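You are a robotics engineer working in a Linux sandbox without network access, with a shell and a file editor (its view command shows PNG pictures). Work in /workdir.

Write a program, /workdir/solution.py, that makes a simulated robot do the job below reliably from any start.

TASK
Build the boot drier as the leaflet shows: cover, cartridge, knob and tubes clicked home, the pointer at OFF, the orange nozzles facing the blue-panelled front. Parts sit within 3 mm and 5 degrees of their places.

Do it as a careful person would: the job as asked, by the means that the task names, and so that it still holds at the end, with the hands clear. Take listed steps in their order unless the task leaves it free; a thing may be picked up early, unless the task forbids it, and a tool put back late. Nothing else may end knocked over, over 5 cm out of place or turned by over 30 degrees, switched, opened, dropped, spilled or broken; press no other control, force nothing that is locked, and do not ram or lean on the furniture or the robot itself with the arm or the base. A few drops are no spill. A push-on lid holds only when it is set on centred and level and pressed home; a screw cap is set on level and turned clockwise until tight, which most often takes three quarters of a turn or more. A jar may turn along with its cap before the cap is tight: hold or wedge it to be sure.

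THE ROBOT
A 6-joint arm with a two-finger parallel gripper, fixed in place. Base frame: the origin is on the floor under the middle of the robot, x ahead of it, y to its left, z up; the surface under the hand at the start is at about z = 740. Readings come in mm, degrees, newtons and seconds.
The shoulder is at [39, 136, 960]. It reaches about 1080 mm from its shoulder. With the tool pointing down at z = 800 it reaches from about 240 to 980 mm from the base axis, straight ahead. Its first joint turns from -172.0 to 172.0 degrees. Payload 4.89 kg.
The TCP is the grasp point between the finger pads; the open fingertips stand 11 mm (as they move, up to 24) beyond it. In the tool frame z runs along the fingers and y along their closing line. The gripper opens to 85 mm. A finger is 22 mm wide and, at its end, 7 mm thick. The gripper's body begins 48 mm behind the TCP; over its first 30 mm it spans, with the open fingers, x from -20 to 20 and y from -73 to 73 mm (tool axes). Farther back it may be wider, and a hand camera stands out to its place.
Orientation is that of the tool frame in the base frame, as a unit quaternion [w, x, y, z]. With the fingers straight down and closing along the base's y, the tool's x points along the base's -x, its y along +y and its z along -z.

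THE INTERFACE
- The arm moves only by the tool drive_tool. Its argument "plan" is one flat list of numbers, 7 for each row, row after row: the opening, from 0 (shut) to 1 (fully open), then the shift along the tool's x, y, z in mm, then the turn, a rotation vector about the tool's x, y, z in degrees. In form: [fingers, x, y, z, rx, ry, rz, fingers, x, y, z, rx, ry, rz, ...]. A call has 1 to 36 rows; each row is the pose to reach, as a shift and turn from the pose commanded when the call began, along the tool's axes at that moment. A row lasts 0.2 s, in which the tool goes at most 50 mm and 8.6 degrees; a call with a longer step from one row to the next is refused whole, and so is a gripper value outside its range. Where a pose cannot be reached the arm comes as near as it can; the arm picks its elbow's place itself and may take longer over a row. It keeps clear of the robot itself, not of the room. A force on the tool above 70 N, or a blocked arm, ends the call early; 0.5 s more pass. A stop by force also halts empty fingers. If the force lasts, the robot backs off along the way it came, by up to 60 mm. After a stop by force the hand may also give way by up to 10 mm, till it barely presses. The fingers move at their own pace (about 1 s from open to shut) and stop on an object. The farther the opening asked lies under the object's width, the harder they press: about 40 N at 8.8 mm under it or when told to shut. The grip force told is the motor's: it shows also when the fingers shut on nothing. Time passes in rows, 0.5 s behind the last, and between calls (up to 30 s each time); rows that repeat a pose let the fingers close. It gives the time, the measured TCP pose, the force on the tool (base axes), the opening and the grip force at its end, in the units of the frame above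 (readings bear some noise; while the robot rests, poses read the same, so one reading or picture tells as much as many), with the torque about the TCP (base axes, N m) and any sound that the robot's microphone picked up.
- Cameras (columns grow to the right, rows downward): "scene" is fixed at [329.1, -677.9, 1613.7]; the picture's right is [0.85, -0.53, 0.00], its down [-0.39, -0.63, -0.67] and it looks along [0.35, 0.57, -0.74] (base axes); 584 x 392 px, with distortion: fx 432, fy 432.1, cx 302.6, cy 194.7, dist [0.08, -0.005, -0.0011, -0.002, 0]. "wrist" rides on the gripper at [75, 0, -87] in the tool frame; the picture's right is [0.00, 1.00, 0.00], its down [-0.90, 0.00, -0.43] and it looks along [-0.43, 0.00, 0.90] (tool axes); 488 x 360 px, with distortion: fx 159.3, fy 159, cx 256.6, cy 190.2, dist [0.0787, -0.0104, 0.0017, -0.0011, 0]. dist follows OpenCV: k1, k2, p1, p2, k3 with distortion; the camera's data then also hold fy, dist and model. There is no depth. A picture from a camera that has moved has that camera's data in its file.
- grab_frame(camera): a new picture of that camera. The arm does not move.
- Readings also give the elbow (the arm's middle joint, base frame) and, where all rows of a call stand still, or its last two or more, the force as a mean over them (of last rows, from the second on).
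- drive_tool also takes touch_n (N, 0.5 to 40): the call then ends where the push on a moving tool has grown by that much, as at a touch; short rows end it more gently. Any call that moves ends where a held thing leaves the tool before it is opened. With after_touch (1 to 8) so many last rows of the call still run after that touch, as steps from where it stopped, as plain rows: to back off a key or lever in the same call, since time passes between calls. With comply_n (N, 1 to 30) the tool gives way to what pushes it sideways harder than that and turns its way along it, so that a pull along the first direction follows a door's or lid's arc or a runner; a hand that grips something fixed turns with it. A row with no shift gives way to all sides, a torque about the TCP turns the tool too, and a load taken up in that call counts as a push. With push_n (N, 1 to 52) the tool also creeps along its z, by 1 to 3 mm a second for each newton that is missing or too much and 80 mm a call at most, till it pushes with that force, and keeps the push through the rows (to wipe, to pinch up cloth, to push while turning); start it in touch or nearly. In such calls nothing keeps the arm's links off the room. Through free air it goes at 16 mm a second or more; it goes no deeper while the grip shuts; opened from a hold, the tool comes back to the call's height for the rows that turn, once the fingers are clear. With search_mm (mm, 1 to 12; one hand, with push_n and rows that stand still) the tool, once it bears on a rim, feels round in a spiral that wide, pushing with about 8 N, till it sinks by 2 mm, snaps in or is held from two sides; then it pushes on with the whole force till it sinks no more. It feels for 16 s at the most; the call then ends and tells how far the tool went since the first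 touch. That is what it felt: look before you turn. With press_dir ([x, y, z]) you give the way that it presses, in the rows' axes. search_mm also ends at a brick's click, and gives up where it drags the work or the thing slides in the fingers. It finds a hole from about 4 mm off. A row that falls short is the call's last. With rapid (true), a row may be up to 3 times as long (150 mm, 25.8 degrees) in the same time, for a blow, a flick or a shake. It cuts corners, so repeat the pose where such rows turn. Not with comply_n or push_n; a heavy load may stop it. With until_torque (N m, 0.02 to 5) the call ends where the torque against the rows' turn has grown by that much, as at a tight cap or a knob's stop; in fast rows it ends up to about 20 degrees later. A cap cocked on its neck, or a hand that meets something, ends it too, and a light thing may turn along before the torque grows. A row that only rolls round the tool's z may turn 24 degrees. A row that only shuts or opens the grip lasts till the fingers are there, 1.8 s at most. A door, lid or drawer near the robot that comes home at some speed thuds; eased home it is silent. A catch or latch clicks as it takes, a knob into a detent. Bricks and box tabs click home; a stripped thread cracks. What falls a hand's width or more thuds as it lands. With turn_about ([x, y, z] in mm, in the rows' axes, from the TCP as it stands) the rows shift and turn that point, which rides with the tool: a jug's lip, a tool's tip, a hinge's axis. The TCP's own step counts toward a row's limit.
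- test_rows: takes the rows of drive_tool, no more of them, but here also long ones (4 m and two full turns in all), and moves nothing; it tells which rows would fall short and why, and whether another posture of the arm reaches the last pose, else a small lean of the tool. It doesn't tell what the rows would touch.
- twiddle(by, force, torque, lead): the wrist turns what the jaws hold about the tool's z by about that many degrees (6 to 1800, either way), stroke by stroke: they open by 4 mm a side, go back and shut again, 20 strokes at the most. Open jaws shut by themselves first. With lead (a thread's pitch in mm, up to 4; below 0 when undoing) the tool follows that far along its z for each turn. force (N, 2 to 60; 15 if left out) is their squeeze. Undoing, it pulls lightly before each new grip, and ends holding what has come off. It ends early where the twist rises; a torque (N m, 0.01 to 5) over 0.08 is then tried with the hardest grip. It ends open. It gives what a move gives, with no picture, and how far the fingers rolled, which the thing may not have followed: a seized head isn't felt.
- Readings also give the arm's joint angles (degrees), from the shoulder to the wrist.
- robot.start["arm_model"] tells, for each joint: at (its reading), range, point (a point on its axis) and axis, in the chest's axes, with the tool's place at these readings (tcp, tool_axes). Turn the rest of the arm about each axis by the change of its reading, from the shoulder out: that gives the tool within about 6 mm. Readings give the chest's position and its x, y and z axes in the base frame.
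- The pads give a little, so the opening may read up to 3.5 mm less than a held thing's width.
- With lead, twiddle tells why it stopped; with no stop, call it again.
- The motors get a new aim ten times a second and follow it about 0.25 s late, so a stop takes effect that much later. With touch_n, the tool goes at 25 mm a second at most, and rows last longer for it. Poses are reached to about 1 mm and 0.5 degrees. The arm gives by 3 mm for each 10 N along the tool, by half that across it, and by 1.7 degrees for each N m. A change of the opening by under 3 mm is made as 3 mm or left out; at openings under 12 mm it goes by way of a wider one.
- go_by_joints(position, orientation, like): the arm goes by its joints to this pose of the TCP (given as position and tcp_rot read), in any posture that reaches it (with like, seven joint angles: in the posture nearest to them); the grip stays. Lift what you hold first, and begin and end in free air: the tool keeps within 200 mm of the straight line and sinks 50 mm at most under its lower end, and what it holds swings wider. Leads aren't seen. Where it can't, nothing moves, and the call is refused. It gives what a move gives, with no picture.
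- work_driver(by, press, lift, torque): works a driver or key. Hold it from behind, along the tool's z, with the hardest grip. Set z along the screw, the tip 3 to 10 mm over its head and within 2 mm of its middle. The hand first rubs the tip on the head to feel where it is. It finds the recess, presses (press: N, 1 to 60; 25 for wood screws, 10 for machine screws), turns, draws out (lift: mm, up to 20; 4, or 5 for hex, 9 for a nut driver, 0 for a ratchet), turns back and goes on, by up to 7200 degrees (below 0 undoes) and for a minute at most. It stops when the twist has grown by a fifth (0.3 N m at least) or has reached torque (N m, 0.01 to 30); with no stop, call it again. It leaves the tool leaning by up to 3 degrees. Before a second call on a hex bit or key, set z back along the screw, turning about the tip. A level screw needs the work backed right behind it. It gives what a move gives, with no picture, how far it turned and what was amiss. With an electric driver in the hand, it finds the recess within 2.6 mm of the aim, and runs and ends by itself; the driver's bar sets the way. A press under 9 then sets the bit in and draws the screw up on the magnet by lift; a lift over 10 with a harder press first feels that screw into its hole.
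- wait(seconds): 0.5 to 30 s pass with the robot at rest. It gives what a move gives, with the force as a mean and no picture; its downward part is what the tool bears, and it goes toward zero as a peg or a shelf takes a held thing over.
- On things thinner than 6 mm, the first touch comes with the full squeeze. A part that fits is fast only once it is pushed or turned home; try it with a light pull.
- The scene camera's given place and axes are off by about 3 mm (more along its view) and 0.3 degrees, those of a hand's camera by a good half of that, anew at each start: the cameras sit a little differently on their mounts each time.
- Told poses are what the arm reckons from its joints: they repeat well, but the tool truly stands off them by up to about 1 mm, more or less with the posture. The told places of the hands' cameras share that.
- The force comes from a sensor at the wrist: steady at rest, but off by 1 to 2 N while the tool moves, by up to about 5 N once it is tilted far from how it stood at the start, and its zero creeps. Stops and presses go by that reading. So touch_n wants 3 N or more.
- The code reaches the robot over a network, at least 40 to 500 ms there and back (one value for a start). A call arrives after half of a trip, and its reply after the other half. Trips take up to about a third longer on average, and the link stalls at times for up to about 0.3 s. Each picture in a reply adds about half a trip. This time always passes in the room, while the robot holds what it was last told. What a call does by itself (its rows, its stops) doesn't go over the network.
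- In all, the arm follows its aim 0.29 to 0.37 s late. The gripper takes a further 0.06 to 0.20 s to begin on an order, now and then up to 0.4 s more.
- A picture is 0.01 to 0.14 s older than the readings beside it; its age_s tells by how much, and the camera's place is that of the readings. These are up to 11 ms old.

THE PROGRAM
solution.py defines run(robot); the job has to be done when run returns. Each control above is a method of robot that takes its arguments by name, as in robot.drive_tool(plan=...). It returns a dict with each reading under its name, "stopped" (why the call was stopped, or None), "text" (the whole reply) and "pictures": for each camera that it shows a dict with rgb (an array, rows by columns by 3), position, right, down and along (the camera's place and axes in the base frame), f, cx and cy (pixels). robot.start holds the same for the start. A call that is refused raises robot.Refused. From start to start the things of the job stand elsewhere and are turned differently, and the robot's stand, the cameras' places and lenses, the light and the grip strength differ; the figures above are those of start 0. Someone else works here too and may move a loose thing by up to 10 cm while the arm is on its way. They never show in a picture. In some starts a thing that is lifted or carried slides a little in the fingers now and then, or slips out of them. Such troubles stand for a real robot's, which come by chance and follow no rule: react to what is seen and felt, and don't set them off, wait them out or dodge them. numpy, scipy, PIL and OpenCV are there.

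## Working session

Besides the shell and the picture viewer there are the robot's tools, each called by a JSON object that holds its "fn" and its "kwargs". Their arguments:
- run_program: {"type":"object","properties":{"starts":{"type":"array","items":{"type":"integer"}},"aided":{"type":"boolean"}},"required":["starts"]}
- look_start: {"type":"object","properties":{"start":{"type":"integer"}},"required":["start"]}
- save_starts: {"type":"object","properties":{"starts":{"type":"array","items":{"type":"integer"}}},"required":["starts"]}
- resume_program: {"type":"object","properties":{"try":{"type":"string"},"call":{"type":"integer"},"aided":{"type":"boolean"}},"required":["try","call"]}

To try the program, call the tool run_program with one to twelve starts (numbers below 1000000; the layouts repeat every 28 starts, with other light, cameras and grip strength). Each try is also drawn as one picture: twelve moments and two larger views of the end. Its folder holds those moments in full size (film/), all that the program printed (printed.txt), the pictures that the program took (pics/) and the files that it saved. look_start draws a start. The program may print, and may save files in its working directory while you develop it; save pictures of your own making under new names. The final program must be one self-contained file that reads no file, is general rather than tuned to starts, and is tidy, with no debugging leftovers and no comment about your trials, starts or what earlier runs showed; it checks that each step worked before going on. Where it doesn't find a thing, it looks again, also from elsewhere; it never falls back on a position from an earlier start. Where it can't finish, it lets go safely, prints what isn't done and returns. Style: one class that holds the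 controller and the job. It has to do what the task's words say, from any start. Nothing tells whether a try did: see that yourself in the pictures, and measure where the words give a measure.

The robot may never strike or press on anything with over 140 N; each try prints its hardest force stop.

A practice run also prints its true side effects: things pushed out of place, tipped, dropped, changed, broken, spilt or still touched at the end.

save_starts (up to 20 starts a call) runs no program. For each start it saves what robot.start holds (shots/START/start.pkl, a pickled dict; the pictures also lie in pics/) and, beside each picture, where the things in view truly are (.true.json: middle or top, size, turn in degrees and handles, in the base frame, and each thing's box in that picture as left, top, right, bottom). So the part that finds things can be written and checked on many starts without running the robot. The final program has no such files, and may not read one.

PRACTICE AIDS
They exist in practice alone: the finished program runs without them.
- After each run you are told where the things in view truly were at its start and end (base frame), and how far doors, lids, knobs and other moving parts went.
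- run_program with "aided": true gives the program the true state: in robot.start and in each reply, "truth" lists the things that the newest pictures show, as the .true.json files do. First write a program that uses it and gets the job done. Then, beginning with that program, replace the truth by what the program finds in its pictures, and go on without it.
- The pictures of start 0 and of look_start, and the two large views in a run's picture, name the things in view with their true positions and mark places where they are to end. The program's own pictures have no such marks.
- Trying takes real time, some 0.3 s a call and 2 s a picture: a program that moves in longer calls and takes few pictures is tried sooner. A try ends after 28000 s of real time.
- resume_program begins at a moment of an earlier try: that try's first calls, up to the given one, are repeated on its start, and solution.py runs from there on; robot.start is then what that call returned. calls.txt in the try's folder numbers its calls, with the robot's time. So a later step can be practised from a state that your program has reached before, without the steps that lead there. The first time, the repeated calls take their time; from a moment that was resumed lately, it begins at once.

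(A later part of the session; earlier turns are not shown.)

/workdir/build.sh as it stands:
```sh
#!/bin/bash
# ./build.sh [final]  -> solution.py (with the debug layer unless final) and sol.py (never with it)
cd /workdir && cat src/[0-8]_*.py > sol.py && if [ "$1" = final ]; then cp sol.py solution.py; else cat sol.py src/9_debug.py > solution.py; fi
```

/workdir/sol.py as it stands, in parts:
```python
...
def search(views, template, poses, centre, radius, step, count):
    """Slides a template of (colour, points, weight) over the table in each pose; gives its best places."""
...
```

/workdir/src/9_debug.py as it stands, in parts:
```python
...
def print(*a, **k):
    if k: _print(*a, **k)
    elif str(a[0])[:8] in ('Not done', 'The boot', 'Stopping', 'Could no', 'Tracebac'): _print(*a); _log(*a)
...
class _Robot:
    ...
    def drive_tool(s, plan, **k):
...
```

```bash
cd /workdir; sed -n 401,800p src/4_job.py
```

```text
        """Corrects a loose part's pose by a close view; forgets the part where the view does not show it."""
        kind, blockers = part.kind, self.part_solids(part) + placed(UNIT_SOLIDS, self.unit)
        pose = refit_part([view] + part.views, kind, part.pose, self.floors(), blockers).pose
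        seen = fit_part([view], kind, pose, kind.middle, (2, 2, 0.2, 0.1, 0.1, 3), blockers=blockers, reaches=(4, 3, 2, 1.5))
        self.confirm(part, seen, [view] + part.views[:8], SURE)

    def study(self, part):
        """Makes out from close by how a part lies that has fallen or been moved."""
        kind, middle = part.kind, carry(part.pose, part.kind.middle)
        views = self.look_round(middle, foot(kind, part.pose) - self.table + 130,
                                ((35, -100, 0), (-70, 0, 0), (35, 100, 0), (25, 0, 0)))
        seen = tumbled_fit(views, kind, part.pose, self.floors(), self.all_solids(part))
        self.confirm(part, seen, views, SURE if kind is FILTER else 0.8 * SURE)
        part.vague = seen.score < 0.6 and np.linalg.norm(carry(part.pose, kind.middle) - middle) > 25

    def confirm(self, part, seen, views, least):
        """Takes over a loose part's new pose, or gives the part up for lost if it fits too badly."""
        if seen.score < least:
            self.disbelieve(part)
        part.pose = face_pleats(views, seen.pose) if part.kind is FILTER and part.fallen else seen.pose
        part.views = views
        if seen.score > 0.65:
            self.decoys = []

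    def fit_in_seat(self, views, step, guesses, play=3.0):
        """The best fit of a part that stands in its seat, from guesses of its height and turn there."""
        blockers = self.part_solids(self.seated) + placed(UNIT_SOLIDS[:1], self.unit)
        kind = Record(**{**vars(step.kind), "features": seated_features(step)})
        return max((fit_part(views, kind, self.unit @ step.pose @ shift(0, 0, height) @ turn(Z * twist), kind.middle,
                             (0.5, 0.5, play, 0.7, 0.7, 6), blockers=blockers)
                    for height, twist in guesses), key=lambda f: f.score)

    def search_seat(self, views, step):
        turns = ALL_ROUND if step.kind is NOZZLE else [0]
        return self.fit_in_seat(views, step, [(height, twist) for height in (0, 6) for twist in turns])

    def forget(self, part):
        self.loose = [other for other in self.loose if other is not part]
        self.seated, self.last_seen, self.ghosts = None, None, []

    def lose(self, part):
        """Gives a part up for lost; the hand keeps clear of its last place until it has been looked for."""
        self.forget(part)
        self.last_seen, self.ghosts = carry(part.pose, part.kind.middle), placed(part.kind.solids, part.pose)

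    def disbelieve(self, part):
        self.lose(part)
        self.decoys.append(self.last_seen)
        raise RuntimeError(f"the {part.kind.name} is not where it seemed to be")

    def doubts(self, place):
        """How often a part was looked for at a place in vain."""
        return sum(np.linalg.norm(place - decoy) < 25 for decoy in self.decoys)

    def recover(self, views, step, centre, radius):
        """Looks for lost parts in new views: in the seat that is being worked on, and round a centre."""
        self.ghosts = []
        if np.linalg.norm((centre - self.unit[:3, 3])[:2]) < radius + 80:
            self.find_in_seat(views, step)
        self.take_stock(views, centre, radius, step.kind is not FILTER)

    def find_in_seat(self, views, step):
        self.find_unit_again(views)
        seen = self.search_seat(views, step)
        if seen.score > 0.5 + 0.1 * self.doubts(carry(seen.pose, step.kind.middle)):
            self.loose.append(loose_part(step.kind, seen.pose, views))

    def trace_filter(self, step, centre):
        """A fallen filter is too like other pale things, so it is sought where the survey's views have changed."""
        views, self.ghosts = self.sweep(self.bearing), []
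        self.find_in_seat(views, step)
        places = changed_places(views, self.first_views, self.unit) + [(0.35, np.r_[centre[:2], self.table + 11])]
        ranks = [share - 0.7 * self.doubts(place) - np.linalg.norm(place[:2] - centre[:2]) / 700
                 - 0.3 * any(np.linalg.norm(place[:2] - first[:2]) < 12 for first in self.first_places)
                 for share, place in places]
        if self.missing(FILTER) > 0 and max(ranks) > 0:
            self.loose.append(loose_part(FILTER, shift(places[np.argmax(ranks)][1] - FILTER.middle), [], True))

    def find(self, step):
        """The loose part for a step. A lost one is looked for where it was seen last, then everywhere."""
        self.clicked, self.presses = False, 0
        centre, self.last_seen = self.last_seen, None
        if centre is not None and step.kind is FILTER:
            self.trace_filter(step, centre)
        elif centre is not None:
            self.recover(self.look_round(centre), step, centre, 260)
        if self.missing(step.kind) > 0:
            views = self.sweep(self.bearing + np.random.uniform(-12, 12))
            self.recover(views, step, self.unit[:3, 3], 640)
        if self.missing(step.kind) > 0:
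            centre = carry(self.unit, turn(Z * (90 + 137 * self.attempt))[:3, 0] * 190)
            self.recover(self.look_round(centre), step, centre, 260)
        parts = [part for part in self.loose if part.kind is step.kind]
        if not parts:
            raise RuntimeError(f"no {step.kind.name} is to be seen")
        part = min(parts, key=lambda part: np.linalg.norm((part.pose - self.unit @ step.pose)[:3, 3]))
        for _ in range(2):
            if part.vague:
                self.study(part)
        return part

    # ------------------------------------------------------------ handling

    def misfit(self, pose, step):
        """How far a part at a pose is from its place: sideways, upwards, in tilt and in turn."""
        local = inverse(self.unit @ step.pose) @ pose
        folds = len(step.kind.symmetries)
        offset = carry(local, Z * step.depth) - Z * step.depth
        return Record(aside=np.hypot(*offset[:2]), above=offset[2], tilt=angle_between(local[:3, 2], Z),
                      twist=wrap(heading(local[:, 0]) * folds) / folds if folds <= 2 else 0.0)

    def stands_in(self, part, step):
        off = self.misfit(part.pose, step)
        return off.aside < 3.5 and off.above < step.depth - 2 and off.tilt < 8

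    def standoff(self, part, tool):
        """How far the hand has to draw back from a part for the fingers to be clear of it."""
        return max(70.0, 45 - carry(inverse(tool) @ part.pose, part.kind.points)[:, 2].min())

    def drag_clear(self, part):
        """Drags a fallen part to where it has more room, with the fingertips on its top; it is then looked for anew."""
        solids, core = placed(part.kind.solids, part.pose), carry(part.pose, part.kind.core)
        middle = min((solid.pose[:3, 3] for solid in solids), key=lambda centre: np.linalg.norm(centre - core.mean(0)))
        line = middle + np.outer(np.arange(0, 150, 2), Z)
        tools = shift(line[np.argmax(distance_to(solids, line) > 0)]) @ tips_down(0)
        core[:, 2] = foot(part.kind, part.pose) + 25
        ways = np.array([60 * turn(Z * a)[:3, 0] for a in ALL_ROUND])
        room = sum(np.minimum(self.gaps(core + share * ways[:, None], part), 40).mean(1) for share in (0.4, 1))
        way = ways[np.argmax(room - 0.02 * np.linalg.norm(middle + ways - self.unit[:3, 3], axis=1)
                             + np.random.uniform(0, 0.5 * self.attempt, len(ways)))]
        efforts = np.maximum(self.effort(tools, 0, part), self.effort(shift(way) @ tools, 0, part))
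        self.lose(part)
        if part.fallen and efforts.min() < HOPELESS:
            self.travel(shift(0, 0, 25) @ tools[efforts.argmin()], 0)
            self.lower(33)
            self.drive([self.tool] * 3 + list(straight(self.tool, shift(way) @ self.tool, 3)), push_n=10,
                       press_dir=(-self.tool[2, :3]).tolist())
            self.go(shift(0, 0, 50) @ self.tool, 10)

    def grasp(self, part, step):
        """Takes hold of a part, after a last look from just over it."""
        for _ in range(3):
            plan = self.choose_grip(part, step)
            if not plan:
                self.drag_clear(part)
                raise RuntimeError(f"there was no room to take the {part.kind.name}")
            grip, width, target = plan
            planned = part.pose @ grip
            self.travel(planned @ shift(0, 0, -self.standoff(part, planned)), width + PLAY)
            if part is self.seated:
                self.check_seat(step)
            else:
                self.inspect(part, self.look())
            change = inverse(planned) @ part.pose @ grip
            if np.linalg.norm(change[:3, 3]) < 8 and np.linalg.norm(rotation_of(change)) < 10:
                break
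        else:
            self.lose(part)
            raise RuntimeError(f"the {part.kind.name} is hard to make out")
        self.lose(part)
        goal = part.pose @ grip
        self.go(goal @ shift(0, 0, -40), 20, GUARD)
        if self.drive(straight(self.tool, goal, 5), touch_n=GUARD):
            self.drive([self.tool @ shift(0, 0, -2)])
        short = (inverse(self.tool) @ goal)[:3, 3]
        if np.linalg.norm(short) < 7:
            self.set_fingers(0)
        if not width - 5 < self.width < width + 3.5:
            self.mishaps.append(goal)
            self.set_fingers(width + PLAY)
            self.go(self.tool @ shift(0, 0, -70), 15)
            raise RuntimeError(f"the fingers did not close on the {part.kind.name}")
        part.in_hand, part.width = shift(short * (1, 0, 1)) @ inverse(grip), self.width
        part.target, part.tries = target, 0
        self.forget(part)
        self.held = part

    def lift(self, part, step):
        self.grasp(part, step)
        self.go(shift(0, 0, 30) @ self.tool, 8)

    def placing(self, step):
        """The effort of setting the part in the hand in a place, in each of its symmetries."""
        part = self.held
        return self.effort(self.unit @ step.pose @ shift(0, 0, step.slide + 1) @ part.kind.symmetries
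                           @ inverse(part.in_hand), part.width)

    def give_up_target(self):
        """Aims the part in the hand at bare table instead, to be taken afresh from there."""
        part = self.held
        part.pose, part.fallen = self.tool @ part.in_hand, True
        part.target = min(self.stopovers(part, self.tool[:3, 3]) or [part.target], key=lambda stop: self.placing(stop).min())

    def deliver(self):
        """Takes the part in the hand to its target, lines it up by sight, lowers it in and lets go."""
        part = self.held
        part.tries += 1
        if part.tries > 2:
            self.give_up_target()
        step = part.target
        spin = part.kind.symmetries[self.placing(step).argmin()]

        def tool_for(height):
            return shift(0, 0, step.depth + height) @ self.unit @ step.pose @ spin @ inverse(part.in_hand)

        def off():
            return self.misfit(self.tool @ part.in_hand, step)

        self.travel(tool_for(HOVER))
        for _ in range(3):
            view = self.look()
            self.track_held(view)
            if step.depth:
                self.track_unit(view)
            if off().aside < 3 and off().tilt < 2.5 and abs(off().twist) < 3 or not step.depth:
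                break
            self.go(tool_for(HOVER), 5, GUARD)
        self.go(tool_for(6), 5, GUARD)
        for _ in range(2):
            if off().aside > 0.5 and step.depth:
                self.go(tool_for(5), 5)
        self.clicked, self.presses = False, 0
        self.lower(step.depth + 12)
        if step.depth:
            self.plug_in(part, step, off)
        self.let_go(bool(step.depth))
        if not step.depth:
            part.vague = part.fallen
            self.inspect(part, self.look())

    def plug_in(self, part, step, off):
        """Feels the part into its seat and pushes it as far as the grip allows."""
        entered = max(step.depth - 3.5, step.slide + 2)
        for on_rim in (off().above > entered, True):
            if on_rim:
                self.push(10, search_mm=4 + min(self.attempt, 3))
            if not self.clicked and (part.kind.clicks or off().above > step.slide + 2):
                self.push(28 if part.kind.clicks else 14, comply_n=4)
            if self.clicked or off().above < max(step.depth / 2, step.slide + 2):
                return
        if off().above > entered:
            self.go(shift(0, 0, HOVER) @ self.tool, 8)
            raise RuntimeError(f"the {part.kind.name} did not find its seat")

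    def let_go(self, seated):
        part, self.held = self.held, None
        part.pose, part.views = self.tool @ part.in_hand, []
        self.loose.append(part)
        self.seated = part if seated else None
        self.set_fingers(part.width + PLAY)
        self.go(self.tool @ shift(0, 0, -self.standoff(part, self.tool)), 15)

    def press(self, step):
        """Presses the seated part home with the fingertips on its top, and feels how high it stands then."""
        kind = step.kind
        choices = self.unit @ step.pose @ kind.presses
        tool = choices[self.effort(choices, kind.press_width, self.seated).argmin()]
        above = self.misfit(self.seated.pose, step).above
        height = max(above, 0) + 14
        self.travel(shift(0, 0, height) @ tool, kind.press_width)
        self.lower(height + 5)
        self.push(52 if kind.clicks else 15, comply_n=4)
        self.presses += 1
        felt = (self.tool - tool)[2, 3]
        self.seated.pose = shift(0, 0, max(felt, 0) - above) @ self.seated.pose
        self.go(self.tool @ shift(0, 0, -45 + min(felt, 0)), 15)
        self.set_fingers(60)
        if felt < -6:
            self.disbelieve(self.seated)

    def straighten(self, step):
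        """Turns the seated part about its axis until it faces the right way."""
        part = self.seated
        self.grasp(part, step)
        axis = self.unit @ step.pose
        twist = self.misfit(part.pose, step).twist
        self.drive([axis @ turn(-Z * twist * share) @ inverse(axis) @ self.tool
                    for share in np.linspace(0, 1, int(abs(twist) / 2) + 2)[1:]])
        self.let_go(True)

    def check_seat(self, step):
        """Looks whether the seated part stands in its seat, how it is turned and, unless that was felt, how high."""
        part, view = self.seated, self.look()
        self.track_unit(view)
        off = self.misfit(part.pose, step)
        felt = self.clicked or self.presses or off.above < 2
        heights = [0] if self.clicked else [max(off.above, 0)] if felt else [0, max(off.above, 4)]
        seen = self.fit_in_seat([view] + part.views, step, [(h, off.twist) for h in heights], 0.1 if felt else 3.0)
        if seen.score > SURE:
            part.pose = seen.pose
        if not self.clicked and not (seen.score > SURE and self.stands_in(part, step)):
            self.lose(part)
            raise RuntimeError(f"the {step.kind.name} does not stand in its seat")
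        part.views = []

    def carry_out(self, step):
        """Works on one step of the leaflet, from whatever state the last attempt left; tells whether it is done."""
        if not self.held and not self.seated:
            part = self.find(step)
            if self.stands_in(part, step):
                self.seated = part
            else:
                early = self.hemmed_in() if step is FIRST_TALL_STEP and self.attempt < 6 else None
                self.lift(*early or (part, step))
        elif self.seated and self.presses > 3:
            self.lift(self.seated, step)
        presses_due = 2 if step.kind.clicks else 0 if self.held else 1
        if self.held:
            self.deliver()
        elif self.seated:
            top = carry(self.unit @ step.pose, Z * step.kind.height)
            self.travel(self.roomy(hand_down(top + Z * 60, heading(top))), OPEN)
        for tries in range(5 * bool(self.seated)):
            self.check_seat(step)
            off = self.misfit(self.seated.pose, step)
            if abs(off.twist) > min(2.5 + 0.5 * tries, 4.0) and len(step.kind.symmetries) == 1:
                self.straighten(step)
            elif not self.clicked and (off.above > 2 or self.presses < presses_due):
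                self.press(step)
            else:
                self.forget(self.seated)
                return True
        return False

    def work_through(self):
        while self.todo:
            step = self.todo[0]
            for self.attempt in range(ATTEMPTS):
                try:
                    if self.carry_out(step):
                        self.done.append(self.todo.pop(0))
                        self.mishaps, self.decoys, self.wary = [], [], False
                        break
                except self.setbacks as setback:
                    print(f"{step.kind.name}: {setback}")
            else:
                raise RuntimeError(f"the {step.kind.name} could not be fitted")

    def review(self):
        """Looks the drier over; the knob, a nozzle or a cap that is out of place goes back on the list."""
        views = self.look_round(self.unit[:3, 3], 330)
        self.find_unit_again(views)
        for step in [step for step in STEPS if step.kind in (KNOB, NOZZLE, CAP)]:
            self.done = [other for other in self.done if other is not step]
            seen = self.search_seat(views, step)
            off = self.misfit(seen.pose, step)
            turned = abs(off.twist) > (8 if step.kind is KNOB else 3.5)
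            if seen.score > SURE and self.stands_in(seen, step) and off.above < 2.5 and not turned:
                self.done.append(step)
            else:
                self.todo.append(step)
                self.loose.append(loose_part(step.kind, seen.pose, []))

    def retire(self):
        """Puts down whatever is still in the hand and raises the hand clear."""
        for _ in range(5):
            try:
                if self.held:
                    self.give_up_target()
                    self.deliver()
                self.travel(turn(Z * heading(self.unit[:3, 3])) @ hand_down((450, 0, self.table + 400), 0), OPEN)
                return
            except self.setbacks as setback:
                print(f"Clearing the hand: {setback}")

    def run(self):
        try:
            self.survey()
            self.work_through()
            for _ in range(2):
                self.review()
                if not self.todo:
                    break
                self.work_through()
        except self.setbacks as setback:
            print(f"Stopping: {setback}")
        if self.unit is not None:
            self.retire()
        left = [step.kind.name for step in self.todo]
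        print(f"Not done: {', '.join(left)}" if left else "The boot drier is built.")


def run(robot):
    BootDrier(robot).run()
```

```bash
cd /workdir; ls runs | tail -15; ls runs/031_76; cat tr.sh; grep -h "stopped" runs/03[01]_*/log.txt | sed 's/^.*stopped//' | sed 's/[0-9.]\+/N/g' | sort | uniq -c | sort -rn | head; grep -H "stopped" runs/0{25,26,27,28,29,30,31}_*/log.txt | grep -i "force" | head -50
```

```text
030_start71
030_start72
030_start73
031_start66
031_start68
031_start71
031_start74
031_start75
031_start76
031_start77
031_start78
031_start79
031_start80
031_start81
031_start82
#!/bin/bash
# tr.sh RUNPREFIX : counts of troubles per start
grep -E "TROUBLE|INJECTED|Traceback" runs/$1_*/log.txt | sed 's/runs.[0-9]*_start//; s/.log.txt:/ /; s/ (stopped in row.*//; s/INJECTED drop \([a-z ]*\) \[.*/x INJ \1/' | awk '{r=$1; $1="";$2="";$3="";$4=""; sub(/^ */,""); if(!((r,$0) in c)) o[r]=o[r] "|" $0; c[r,$0]++} END{for(r in o){n=split(o[r],a,"|"); s=""; for(i=2;i<=n;i++) s=s c[r,a[i]] "x " a[i] "; "; print r": "s}}' | sort -n | sed 's/the //g'
     35  in row N: it sank and bears again, or is held from two sides; the commanded pose i
     33  in row N: the held thing left the tool; the commanded pose is now the measured one
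     13  in row N: the force on the tool changed by as much as was asked; the commanded pose now lies on the row's line, as far along as the tool got)
      4  in row N: the force on the tool passed its limit at N N (the readings are from af
      4  in row N: the force on the tool passed its limit at N N (the readings are from a
      2  in row N: the force on the tool passed its limit at N N (the readings are from after the stop); the commanded pose is now the measured one)
runs/027_start49/log.txt: 246.3 c93    stopped stopped in row 5: the force on the tool passed its limit at 70 N (the readings are from af
runs/030_start64/log.txt: 218.3 c91    stopped stopped in row 4: the force on the tool passed its limit at 70 N (the readings are from af
runs/030_start66/log.txt: 988.1 c399 TROUBLE a move was cut short (stopped in row 9: the force on the tool changed by as much as was asked; the commanded pose now lies on the row's line, as far along as the tool got)
runs/030_start66/log.txt: 989.4 c400    stopped stopped in row 2: the force on the tool passed its limit at 393 N (the readings are from a
runs/030_start66/log.txt: 990.0 c401    stopped stopped in row 1: the force on the tool passed its limit at 376 N (the readings are from a
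runs/030_start66/log.txt: 990.0 c401 TROUBLE a move was cut short (stopped in row 2: the force on the tool passed its limit at 393 N (the readings are from after the stop); the commanded pose is now the measured one)
runs/030_start66/log.txt: 991.7 c402    stopped stopped in row 2: the force on the tool passed its limit at 236 N (the readings are from a
runs/030_start66/log.txt: 992.4 c403    stopped stopped in row 1: the force on the tool passed its limit at 212 N (the readings are from a
runs/030_start66/log.txt: 992.4 c403 TROUBLE a move was cut short (stopped in row 2: the force on the tool passed its limit at 236 N (the readings are from after the stop); the commanded pose is now the measured one)
runs/030_start66/log.txt: 998.8 c407 TROUBLE a move was cut short (stopped in row 3: the force on the tool changed by as much as was asked; the commanded pose now lies on the row's line, as far along as the tool got)
runs/030_start66/log.txt:1003.2 c410 TROUBLE a move was cut short (stopped in row 2: the force on the tool changed by as much as was asked; the commanded pose now lies on the row's line, as far along as the tool got)
runs/030_start66/log.txt:1007.6 c413 TROUBLE a move was cut short (stopped in row 2: the force on the tool changed by as much as was asked; the commanded pose now lies on the row's line, as far along as the tool got)
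runs/030_start66/log.txt:1012.2 c416 TROUBLE a move was cut short (stopped in row 2: the force on the tool changed by as much as was asked; the commanded pose now lies on the row's line, as far along as the tool got)
runs/030_start66/log.txt:1016.8 c419 TROUBLE a move was cut short (stopped in row 2: the force on the tool changed by as much as was asked; the commanded pose now lies on the row's line, as far along as the tool got)
runs/030_start66/log.txt:1021.4 c422 TROUBLE a move was cut short (stopped in row 2: the force on the tool changed by as much as was asked; the commanded pose now lies on the row's line, as far along as the tool got)
runs/030_start66/log.txt:1025.9 c425 TROUBLE a move was cut short (stopped in row 2: the force on the tool changed by as much as was asked; the commanded pose now lies on the row's line, as far along as the tool got)
runs/030_start66/log.txt:1030.1 c428 TROUBLE a move was cut short (stopped in row 2: the force on the tool changed by as much as was asked; the commanded pose now lies on the row's line, as far along as the tool got)
runs/030_start66/log.txt:1034.6 c431 TROUBLE a move was cut short (stopped in row 2: the force on the tool changed by as much as was asked; the commanded pose now lies on the row's line, as far along as the tool got)
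runs/030_start66/log.txt:1039.0 c434 TROUBLE a move was cut short (stopped in row 2: the force on the tool changed by as much as was asked; the commanded pose now lies on the row's line, as far along as the tool got)
runs/030_start66/log.txt:1043.5 c437 TROUBLE a move was cut short (stopped in row 2: the force on the tool changed by as much as was asked; the commanded pose now lies on the row's line, as far along as the tool got)
runs/030_start66/log.txt:1048.0 c440 TROUBLE a move was cut short (stopped in row 2: the force on the tool changed by as much as was asked; the commanded pose now lies on the row's line, as far along as the tool got)
runs/030_start69/log.txt: 221.3 c90    stopped stopped in row 5: the force on the tool passed its limit at 95 N (the readings are from af
runs/030_start73/log.txt: 212.4 c89    stopped stopped in row 6: the force on the tool passed its limit at 96 N (the readings are from af
runs/031_start76/log.txt: 222.7 c90    stopped stopped in row 5: the force on the tool passed its limit at 88 N (the readings are from afls: cannot access 'runs/031_76': No such file or directory
grep: runs/025_*/log.txt: No such file or directory
grep: runs/026_*/log.txt: No such file or directory
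```

```bash
cd /workdir; awk 'length > 120 {print FILENAME": "FNR": "length}' src/[1-4]*.py
```

```text
src/1_shapes.py: 257: 122
src/2_vision.py: 74: 126
src/2_vision.py: 223: 121
src/2_vision.py: 297: 123
src/2_vision.py: 336: 123
src/2_vision.py: 370: 123
src/2_vision.py: 416: 121
src/2_vision.py: 456: 125
src/2_vision.py: 458: 121
src/2_vision.py: 526: 124
src/3_arm.py: 44: 121
src/4_job.py: 202: 122
src/4_job.py: 336: 126
src/4_job.py: 404: 125
src/4_job.py: 592: 125
```

```bash
cd /workdir; for r in 030_start69 030_start73 031_start76 030_start64; do echo == $r; awk '/STEP 2/{f=1} /STEP 3/{f=0} f' runs/$r/log.txt | grep -E "lower|push|heard|stopped" | cut -c1-170; done; echo; echo "which pushes make the snap, per part:"; for f in runs/03[01]_*/log.txt; do awk '/STEP/{n=$5} /heard.*(snap|click)/{h=1} /push/{if(h){print n, $4; h=0}}' $f; done | sort | uniq -c
```

```text
== 030_start69
 197.5 c79   lower aside 0.5 above 20.6 tilt 0.5 twist 0.0 lean 1 -> aside 0.3 above 10.6 tilt 0.5 twist 0.0 lean 1 [0.9, -0.3, 2.6]
 204.5 c80    stopped stopped in row 6: it sank and bears again, or is held from two sides; the commanded pose i
 205.7 c81   push 10 ['search_mm'] aside 0.5 above 10.0 tilt 1.5 twist 0.0 lean 2 [0.2, 0.2, 3.2] w 31.6
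 208.8 c83   push 28 ['comply_n'] aside 0.5 above 4.3 tilt 1.4 twist 0.0 lean 1 [0.5, -2.9, 5.8] w 31.6
 219.6 c89   lower z 894.0 -> z 881.1 [-0.6, 0.8, 0.3]
 221.3 c90    heard snap
 221.3 c90    stopped stopped in row 5: the force on the tool passed its limit at 95 N (the readings are from af
 222.8 c91   push 52 ['comply_n'] z 876.2 [0.3, 0.2, -0.2] w 0.0
== 030_start73
 197.3 c80   lower aside 0.4 above 20.0 tilt 0.2 twist 0.0 lean 0 -> aside 0.4 above 10.0 tilt 0.2 twist 0.0 lean 0 [-0.1, -0.2, 1.3]
 200.4 c82   push 28 ['comply_n'] aside 0.3 above 3.8 tilt 0.1 twist 0.0 lean 0 [1.3, -1.2, 2.6] w 31.6
 210.8 c88   lower z 892.5 -> z 881.6 [-0.4, -0.4, 1.3]
 212.4 c89    heard snap
 212.4 c89    stopped stopped in row 6: the force on the tool passed its limit at 96 N (the readings are from af
 213.8 c90   push 52 ['comply_n'] z 876.2 [-0.2, -0.1, 0.0] w 0.0
== 031_start76
 203.6 c80   lower aside 0.4 above 18.5 tilt 0.2 twist 0.0 lean 60 -> aside 0.3 above 10.5 tilt 0.2 twist 0.0 lean 60 [0.4, 0.6, 2.1]
 206.5 c82   push 28 ['comply_n'] aside 0.3 above 4.5 tilt 0.8 twist 0.0 lean 61 [2.5, 3.0, 10.1] w 31.7
 221.3 c89   lower z 894.9 -> z 881.9 [0.5, -0.1, 1.1]
 222.7 c90    heard snap
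 222.7 c90    stopped stopped in row 5: the force on the tool passed its limit at 88 N (the readings are from af
 223.7 c91   push 52 ['comply_n'] z 876.4 [0.9, -0.4, 0.2] w 0.0
== 030_start64
 203.4 c82   lower aside 0.5 above 19.0 tilt 0.5 twist 0.0 lean 1 -> aside 0.7 above 10.5 tilt 0.4 twist 0.0 lean 0 [-0.1, 0.6, 1.9]
 206.4 c84   push 28 ['comply_n'] aside 0.5 above 3.3 tilt 0.5 twist 0.0 lean 1 [3.7, -3.8, 1.2] w 31.2
 217.1 c90   lower z 893.8 -> z 879.2 [-0.3, -0.4, 1.6]
 218.3 c91    heard snap
 218.3 c91    stopped stopped in row 4: the force on the tool passed its limit at 70 N (the readings are from af
 219.4 c92   push 52 ['comply_n'] z 876.1 [-0.6, 0.2, 0.5] w 0.0

which pushes make the snap, per part:
     13 cartridge 28
     11 cartridge 52
     24 cover 28
     15 knob 28
      9 knob 52
     29 long 28
     19 long 52
     34 short 28
     14 short 52
```

```bash
cd /workdir; sed -n 84,94p runs/030_start73/calls.txt | cut -c1-220; sed -n 84,94p runs/030_start69/calls.txt | cut -c1-220; cat mkresume.py
cat > solution.py <<'E'
def run(robot):
    for f in (38, 45, 52):
        r = robot.drive_tool(plan=[0.0] * 42, push_n=f, comply_n=4)
        print(f, r["position"], r["wrist_force"], r.get("heard"), r["stopped"], r["time"])
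        if r.get("heard"): break
E
```

```text
84 204.0 s drive_tool
85 204.1 s grab_frame
86 206.3 s drive_tool
87 208.7 s drive_tool
88 210.8 s drive_tool
89 212.4 s drive_tool
90 213.8 s drive_tool
91 215.5 s drive_tool
92 217.8 s drive_tool
93 217.9 s grab_frame
94 221.4 s drive_tool
84 211.4 s drive_tool
85 213.3 s drive_tool
86 213.5 s grab_frame
87 215.2 s drive_tool
88 217.5 s drive_tool
89 219.6 s drive_tool
90 221.3 s drive_tool
91 222.8 s drive_tool
92 224.4 s drive_tool
93 226.5 s drive_tool
94 226.7 s grab_frame
# mkresume.py RUN PIC [DROPS]: solution.py that takes up the state noted at that picture; prints the call to resume from
from sol import *; from dev import *
import sys,base64,subprocess,re
run,n=sys.argv[1],int(sys.argv[2]); g=load_run(run); d=g(12)
b=BootDrier(Record(start=pickle.load(open('shots/0/start.pkl','rb')),Refused=KeyError)); b.unit=d.unit; b.table=d.unit[2,3]; b.loose=d.loose
b.map_table([g(i).view for i in range(1,9)]); d=g(n)
D=dict(white=d.white,mount=d.mount,table=b.table,unit=d.unit,done=d.done,fixtures=b.fixtures,clutter=b.clutter,boards=b.boards,spots=b.spots,
       loose=[(p.kind.name,p.pose,abs(p.pose[2,2])<.95 and p.kind is not CARTRIDGE) for p in d.loose])
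subprocess.run('./build.sh'); s=open('solution.py').read().replace('RESUME = None','RESUME = '+repr(base64.b64encode(pickle.dumps(D))))
s=re.sub(r'DROPS, DROP_P = \d+','DROPS, DROP_P = '+(sys.argv[3] if len(sys.argv)>3 else '0'),s); open('solution.py','w').write(s)
print('call',[int(l.split()[0]) for l in open(f'runs/{run}/calls.txt') if 'grab_frame' in l][n-1]-1,'held',d.held and d.held.kind.name)
```

{"fn": "resume_program", "kwargs": {"try": "030_start73", "call": 88, "aided": true}}

```text
start 73: the program ran to its end; ended at 215 s after 2 calls; force stops 0; side effects: wj scent is still touched; picture: runs/032_start73/film.png
truly, at the start (base frame, mm): blower unit middle [566.0, -250.0, 783.0], turned -90.0 degrees; orange boot nozzle middle [625.0, 31.0, 788.0], turned -87.0 degrees; orange boot nozzle middle [523.0, -567.0, 788.0], turned -87.0 degrees; yellow glove cap middle [731.0, 146.0, 767.0], turned 160.0 degrees; yellow glove cap middle [713.0, -304.0, 767.0], turned 151.0 degrees; air filter middle [544.0, -488.0, 759.0], turned 122.0 degrees; long tube middle [718.0, 35.0, 822.0], turned -87.0 degrees; long tube middle [615.0, -562.0, 822.0], turned -87.0 degrees; short tube middle [721.0, -38.0, 792.0], turned -87.0 degrees; short tube middle [612.0, -488.0, 792.0], turned -87.0 degrees; blue filter cover middle [515.0, -28.0, 762.0], turned -130.0 degrees; green scent cartridge middle [457.0, -496.0, 771.0], turned -87.0 degrees; timer knob middle [387.0, -499.0, 758.0], turned -87.0 degrees; filter board middle [499.0, -531.0, 752.0], turned -87.0 degrees; handle board middle [510.0, -730.0, 813.0], turned 0.0 degrees; long green panel middle [510.0, -770.0, 769.0], turned 0.0 degrees
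truly, at the end (base frame, mm): blower unit middle [566.0, -250.0, 783.0], turned -90.0 degrees; orange boot nozzle middle [625.0, 31.0, 788.0], turned -87.0 degrees; yellow glove cap middle [731.0, 146.0, 767.0], turned 160.0 degrees; yellow glove cap middle [713.0, -304.0, 767.0], turned 151.0 degrees; air filter middle [610.0, -250.0, 817.0], turned 90.0 degrees; long tube middle [718.0, 35.0, 822.0], turned -87.0 degrees; short tube middle [721.0, -38.0, 792.0], turned -87.0 degrees; short tube middle [612.0, -488.0, 792.0], turned -87.0 degrees; blue filter cover middle [610.0, -250.0, 820.0], turned -90.0 degrees; green scent cartridge middle [520.0, -214.0, 829.0], turned -69.0 degrees; cover board middle [605.0, -7.0, 752.0], turned -87.0 degrees; filter board middle [499.0, -531.0, 752.0], turned -87.0 degrees; leaflet middle [869.0, -215.0, 873.0], turned -89.0 degrees; blue side brush middle [550.0, 171.0, 773.0], turned -90.0 degrees
38 [521.9, -215.8, 879.5] [-1.6, 0.3, 35.9] None None 212.7
45 [519.8, -215.7, 875.3] [-5.4, 0.2, 43.8] snap None 214.6
```

```bash
cd /workdir
python3 - <<'E'
import glob,re
for f in sorted(glob.glob('runs/03[01]_*/log.txt')):
    L=open(f).read().split('\n'); step=''
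    for i,l in enumerate(L):
        if 'STEP' in l: step=l.split('STEP')[1]
        m=re.search(r'held p(\d+) (\[.*?\])',l)
        if m and max(eval(m[2]))<0.42: print(f[5:16],step,l[6:170])
E
```

```text
030_start64  0 filter 0  c38   held p13 [0.0, 0.0, 0.06, 0.09] w 44.0 change [0.0, 0.0, 0.0] [0.0, 0.0, 0.0] err [-0.5, 0.1, 0.2] yaw -179.9 tilt 0.2/0
030_start65  0 filter 0  c40   held p13 [0.0, 0.0, 0.0, 0.0] w 44.1 change [0.0, 0.0, 0.0] [0.0, 0.0, 0.0] err [0.9, -0.4, -0.4] yaw -179.6 tilt 0.3/0
030_start66  0 filter 0  c38   held p13 [0.1, 0.11, 0.11, 0.11] w 44.0 change [0.0, 0.0, 0.0] [0.0, 0.0, 0.0] err [-0.4, 0.2, 6.5] yaw 0.1 tilt 0.2/1
030_start66  6 nozzle 1  c220   held p47 [0.34, 0.33, 0.34, 0.37] w 40.8 change [1.4, -0.4, -1.5] [0.0, 0.0, -0.0] err [-0.4, -0.6, 2.0] yaw 0.7 tilt 0.3/1
030_start67  0 filter 0  c38   held p13 [0.0, 0.0, 0.23, 0.12] w 44.0 change [0.0, 0.0, 0.0] [0.0, 0.0, 0.0] err [-0.2, -1.9, -0.3] yaw 179.6 tilt 0.4/1
030_start67  6 nozzle 0  c201   held p37 [0.26, 0.27, 0.25, 0.36] w 40.8 change [0.0, -0.0, 0.0] [0.0, 0.0, -0.0] err [0.1, -0.8, 0.6] yaw 0.5 tilt 0.2/0
030_start69  0 filter 0  c38   held p13 [0.12, 0.15, 0.26, 0.24] w 43.9 change [0.0, 0.0, 0.0] [0.0, 0.0, 0.0] err [0.1, 0.9, 0.8] yaw 0.1 tilt 0.1/0
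030_start70  0 filter 0  c39   held p13 [0.0, 0.0, 0.0, 0.0] w 44.0 change [0.0, 0.0, 0.0] [0.0, 0.0, 0.0] err [1.5, 0.4, 1.8] yaw -0.4 tilt 0.5/1
030_start72  0 filter 0  c38   held p13 [0.0, 0.0, 0.16, 0.08] w 44.0 change [0.0, -0.0, 0.0] [0.0, 0.0, 0.0] err [0.1, -0.7, 0.4] yaw -179.6 tilt 0.1/0
031_start66  0 filter 1  c87   held p27 [0.19, 0.08, 0.18, 0.32] w 44.0 change [0.0, 0.0, -0.0] [0.0, -0.0, -0.0] err [-5.3, 1.4, -8.4] yaw 0.1 tilt 0.2/0
031_start74  0 filter 0  c38   held p13 [0.09, 0.09, 0.12, 0.26] w 44.0 change [0.0, 0.0, 0.0] [0.0, 0.0, 0.0] err [-0.2, -0.5, 0.3] yaw -0.0 tilt 0.5/1
031_start79  0 filter 0  c39   held p13 [0.0, 0.0, 0.0, 0.0] w 43.9 change [0.0, 0.0, 0.0] [0.0, 0.0, 0.0] err [0.5, 1.3, -0.5] yaw -0.0 tilt 0.2/0
031_start80  0 filter 0  c39   held p13 [0.0, 0.04, 0.0, 0.07] w 44.1 change [0.0, 0.0, 0.0] [0.0, 0.0, 0.0] err [-0.3, 1.2, 4.2] yaw 180.0 tilt 0.1/1
031_start80  2 cartridge 0  c78   held p19 [0.12, 0.21, 0.31, 0.26] w 31.3 change [1.2, 0.7, 12.3] [-0.0, -0.0, 0.1] err [1.4, 1.1, 3.4] yaw 19.0 tilt 87.4/53
031_start81  0 filter 0  c38   held p13 [0.0, 0.0, 0.02, 0.01] w 44.2 change [0.0, 0.0, 0.0] [0.0, 0.0, 0.0] err [-0.2, 0.0, 0.7] yaw -179.8 tilt 0.4/0
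031_start82  0 filter 0  c39   held p13 [0.0, 0.0, 0.0, 0.0] w 44.0 change [0.0, 0.0, 0.0] [0.0, 0.0, 0.0] err [-1.1, 0.6, 6.1] yaw -0.2 tilt 0.5/0
```

```bash
cd /workdir; ./build.sh final; python3 - <<'E'
import ast,collections,re
src=open('sol.py').read(); t=ast.parse(src)
loads=collections.Counter(n.id for n in ast.walk(t) if isinstance(n,ast.Name) and isinstance(n.ctx,ast.Load))
attrs=collections.Counter(n.attr for n in ast.walk(t) if isinstance(n,ast.Attribute) and isinstance(n.ctx,ast.Load))
for n in t.body:
    if isinstance(n,(ast.FunctionDef,ast.ClassDef)) and not loads[n.name]: print('unused def',n.name)
    if isinstance(n,ast.Assign):
        for x in ast.walk(n):
            if isinstance(x,ast.Name) and isinstance(x.ctx,ast.Store) and not loads[x.id]: print('unused const',x.id)
    if isinstance(n,ast.ClassDef):
        for m in n.body:
            if isinstance(m,ast.FunctionDef) and not attrs[m.name]: print('unused method',m.name)
for n in ast.walk(t):
    if isinstance(n,ast.Attribute) and isinstance(n.ctx,ast.Store) and not attrs[n.attr]: print('attr never read',n.attr)
    if isinstance(n,ast.Call) and getattr(n.func,'id','')=='Record':
        for k in n.keywords:
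            if k.arg and not attrs[k.arg]: print('field never read',k.arg,n.lineno)
    if isinstance(n,ast.FunctionDef):
        ld={x.id for x in ast.walk(n) if isinstance(x,ast.Name) and isinstance(x.ctx,ast.Load)}
        st={x.id for x in ast.walk(n) if isinstance(x,ast.Name) and isinstance(x.ctx,ast.Store)}|{a.arg for a in n.args.args}
        for s in st-ld-{'_'}: print('unused local',n.name,s)
E
cat edit.py
```

```text
unused method __init__
unused def run
unused local standoff self
field never read offset 483
field never read inside 483
field never read outside 483
field never read count 533
field never read count 518
def sub(path, *pairs):
    s=open(path).read()
    for a,b in zip(pairs[::2],pairs[1::2]):
        assert s.count(a)==1,(s.count(a),a)
        s=s.replace(a,b)
    open(path,'w').write(s)
```

```bash
cd /workdir; cat t46.py | head -30; cat t30.py; python3 t30.py 031_start82 13; cp tmp/a.png tmp/b.png;  python3 t30.py 031_start79 13
```

```text
from sol import *; from dev import *
import sys
def state(run,n):
    g=load_run(run); d=g(12)
    b=BootDrier(Record(start=pickle.load(open('shots/0/start.pkl','rb')),Refused=KeyError)); b.unit=d.unit; b.table=d.unit[2,3]; b.loose=d.loose
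    b.map_table([g(i).view for i in range(1,9)]); d=g(n)
    b.unit=d.unit; b.done=STEPS[:d.done]; b.todo=STEPS[d.done:]; b.loose=[loose_part(p.kind,p.pose,[],abs(p.pose[2,2])<.95) for p in d.loose]; b.tool=d.tool; b.white=d.white; b.mount=d.mount
    return b,g
if __name__=='__main__':
    b,g=state('022_start36',124)
    for i in (123,124,125): print(g(i).tool[:3,3])
    pose=g(125).tool
    ch=np.array([raised(pose,pose[2,3]+r,Z) for r in (0,25,50,100,150,200,250)])
    print(b.crowding(ch,OPEN,spare=20.).round(),b.crowding(ch,OPEN).round(),np.degrees(joints_for(ch)).round())
from sol import *; from dev import *
import sys
g=load_run(sys.argv[1]); out=[]
for i in map(int,sys.argv[2:]):
    d=g(i); I=show(d.view,d.things,1,False); cv2.putText(I,str(i),(5,20),0,.6,(0,0,255),2); out.append(I)
while len(out)%2: out.append(out[0]*0)
cv2.imwrite('tmp/a.png',np.vstack([np.hstack(out[i:i+2]) for i in range(0,len(out),2)]))
```

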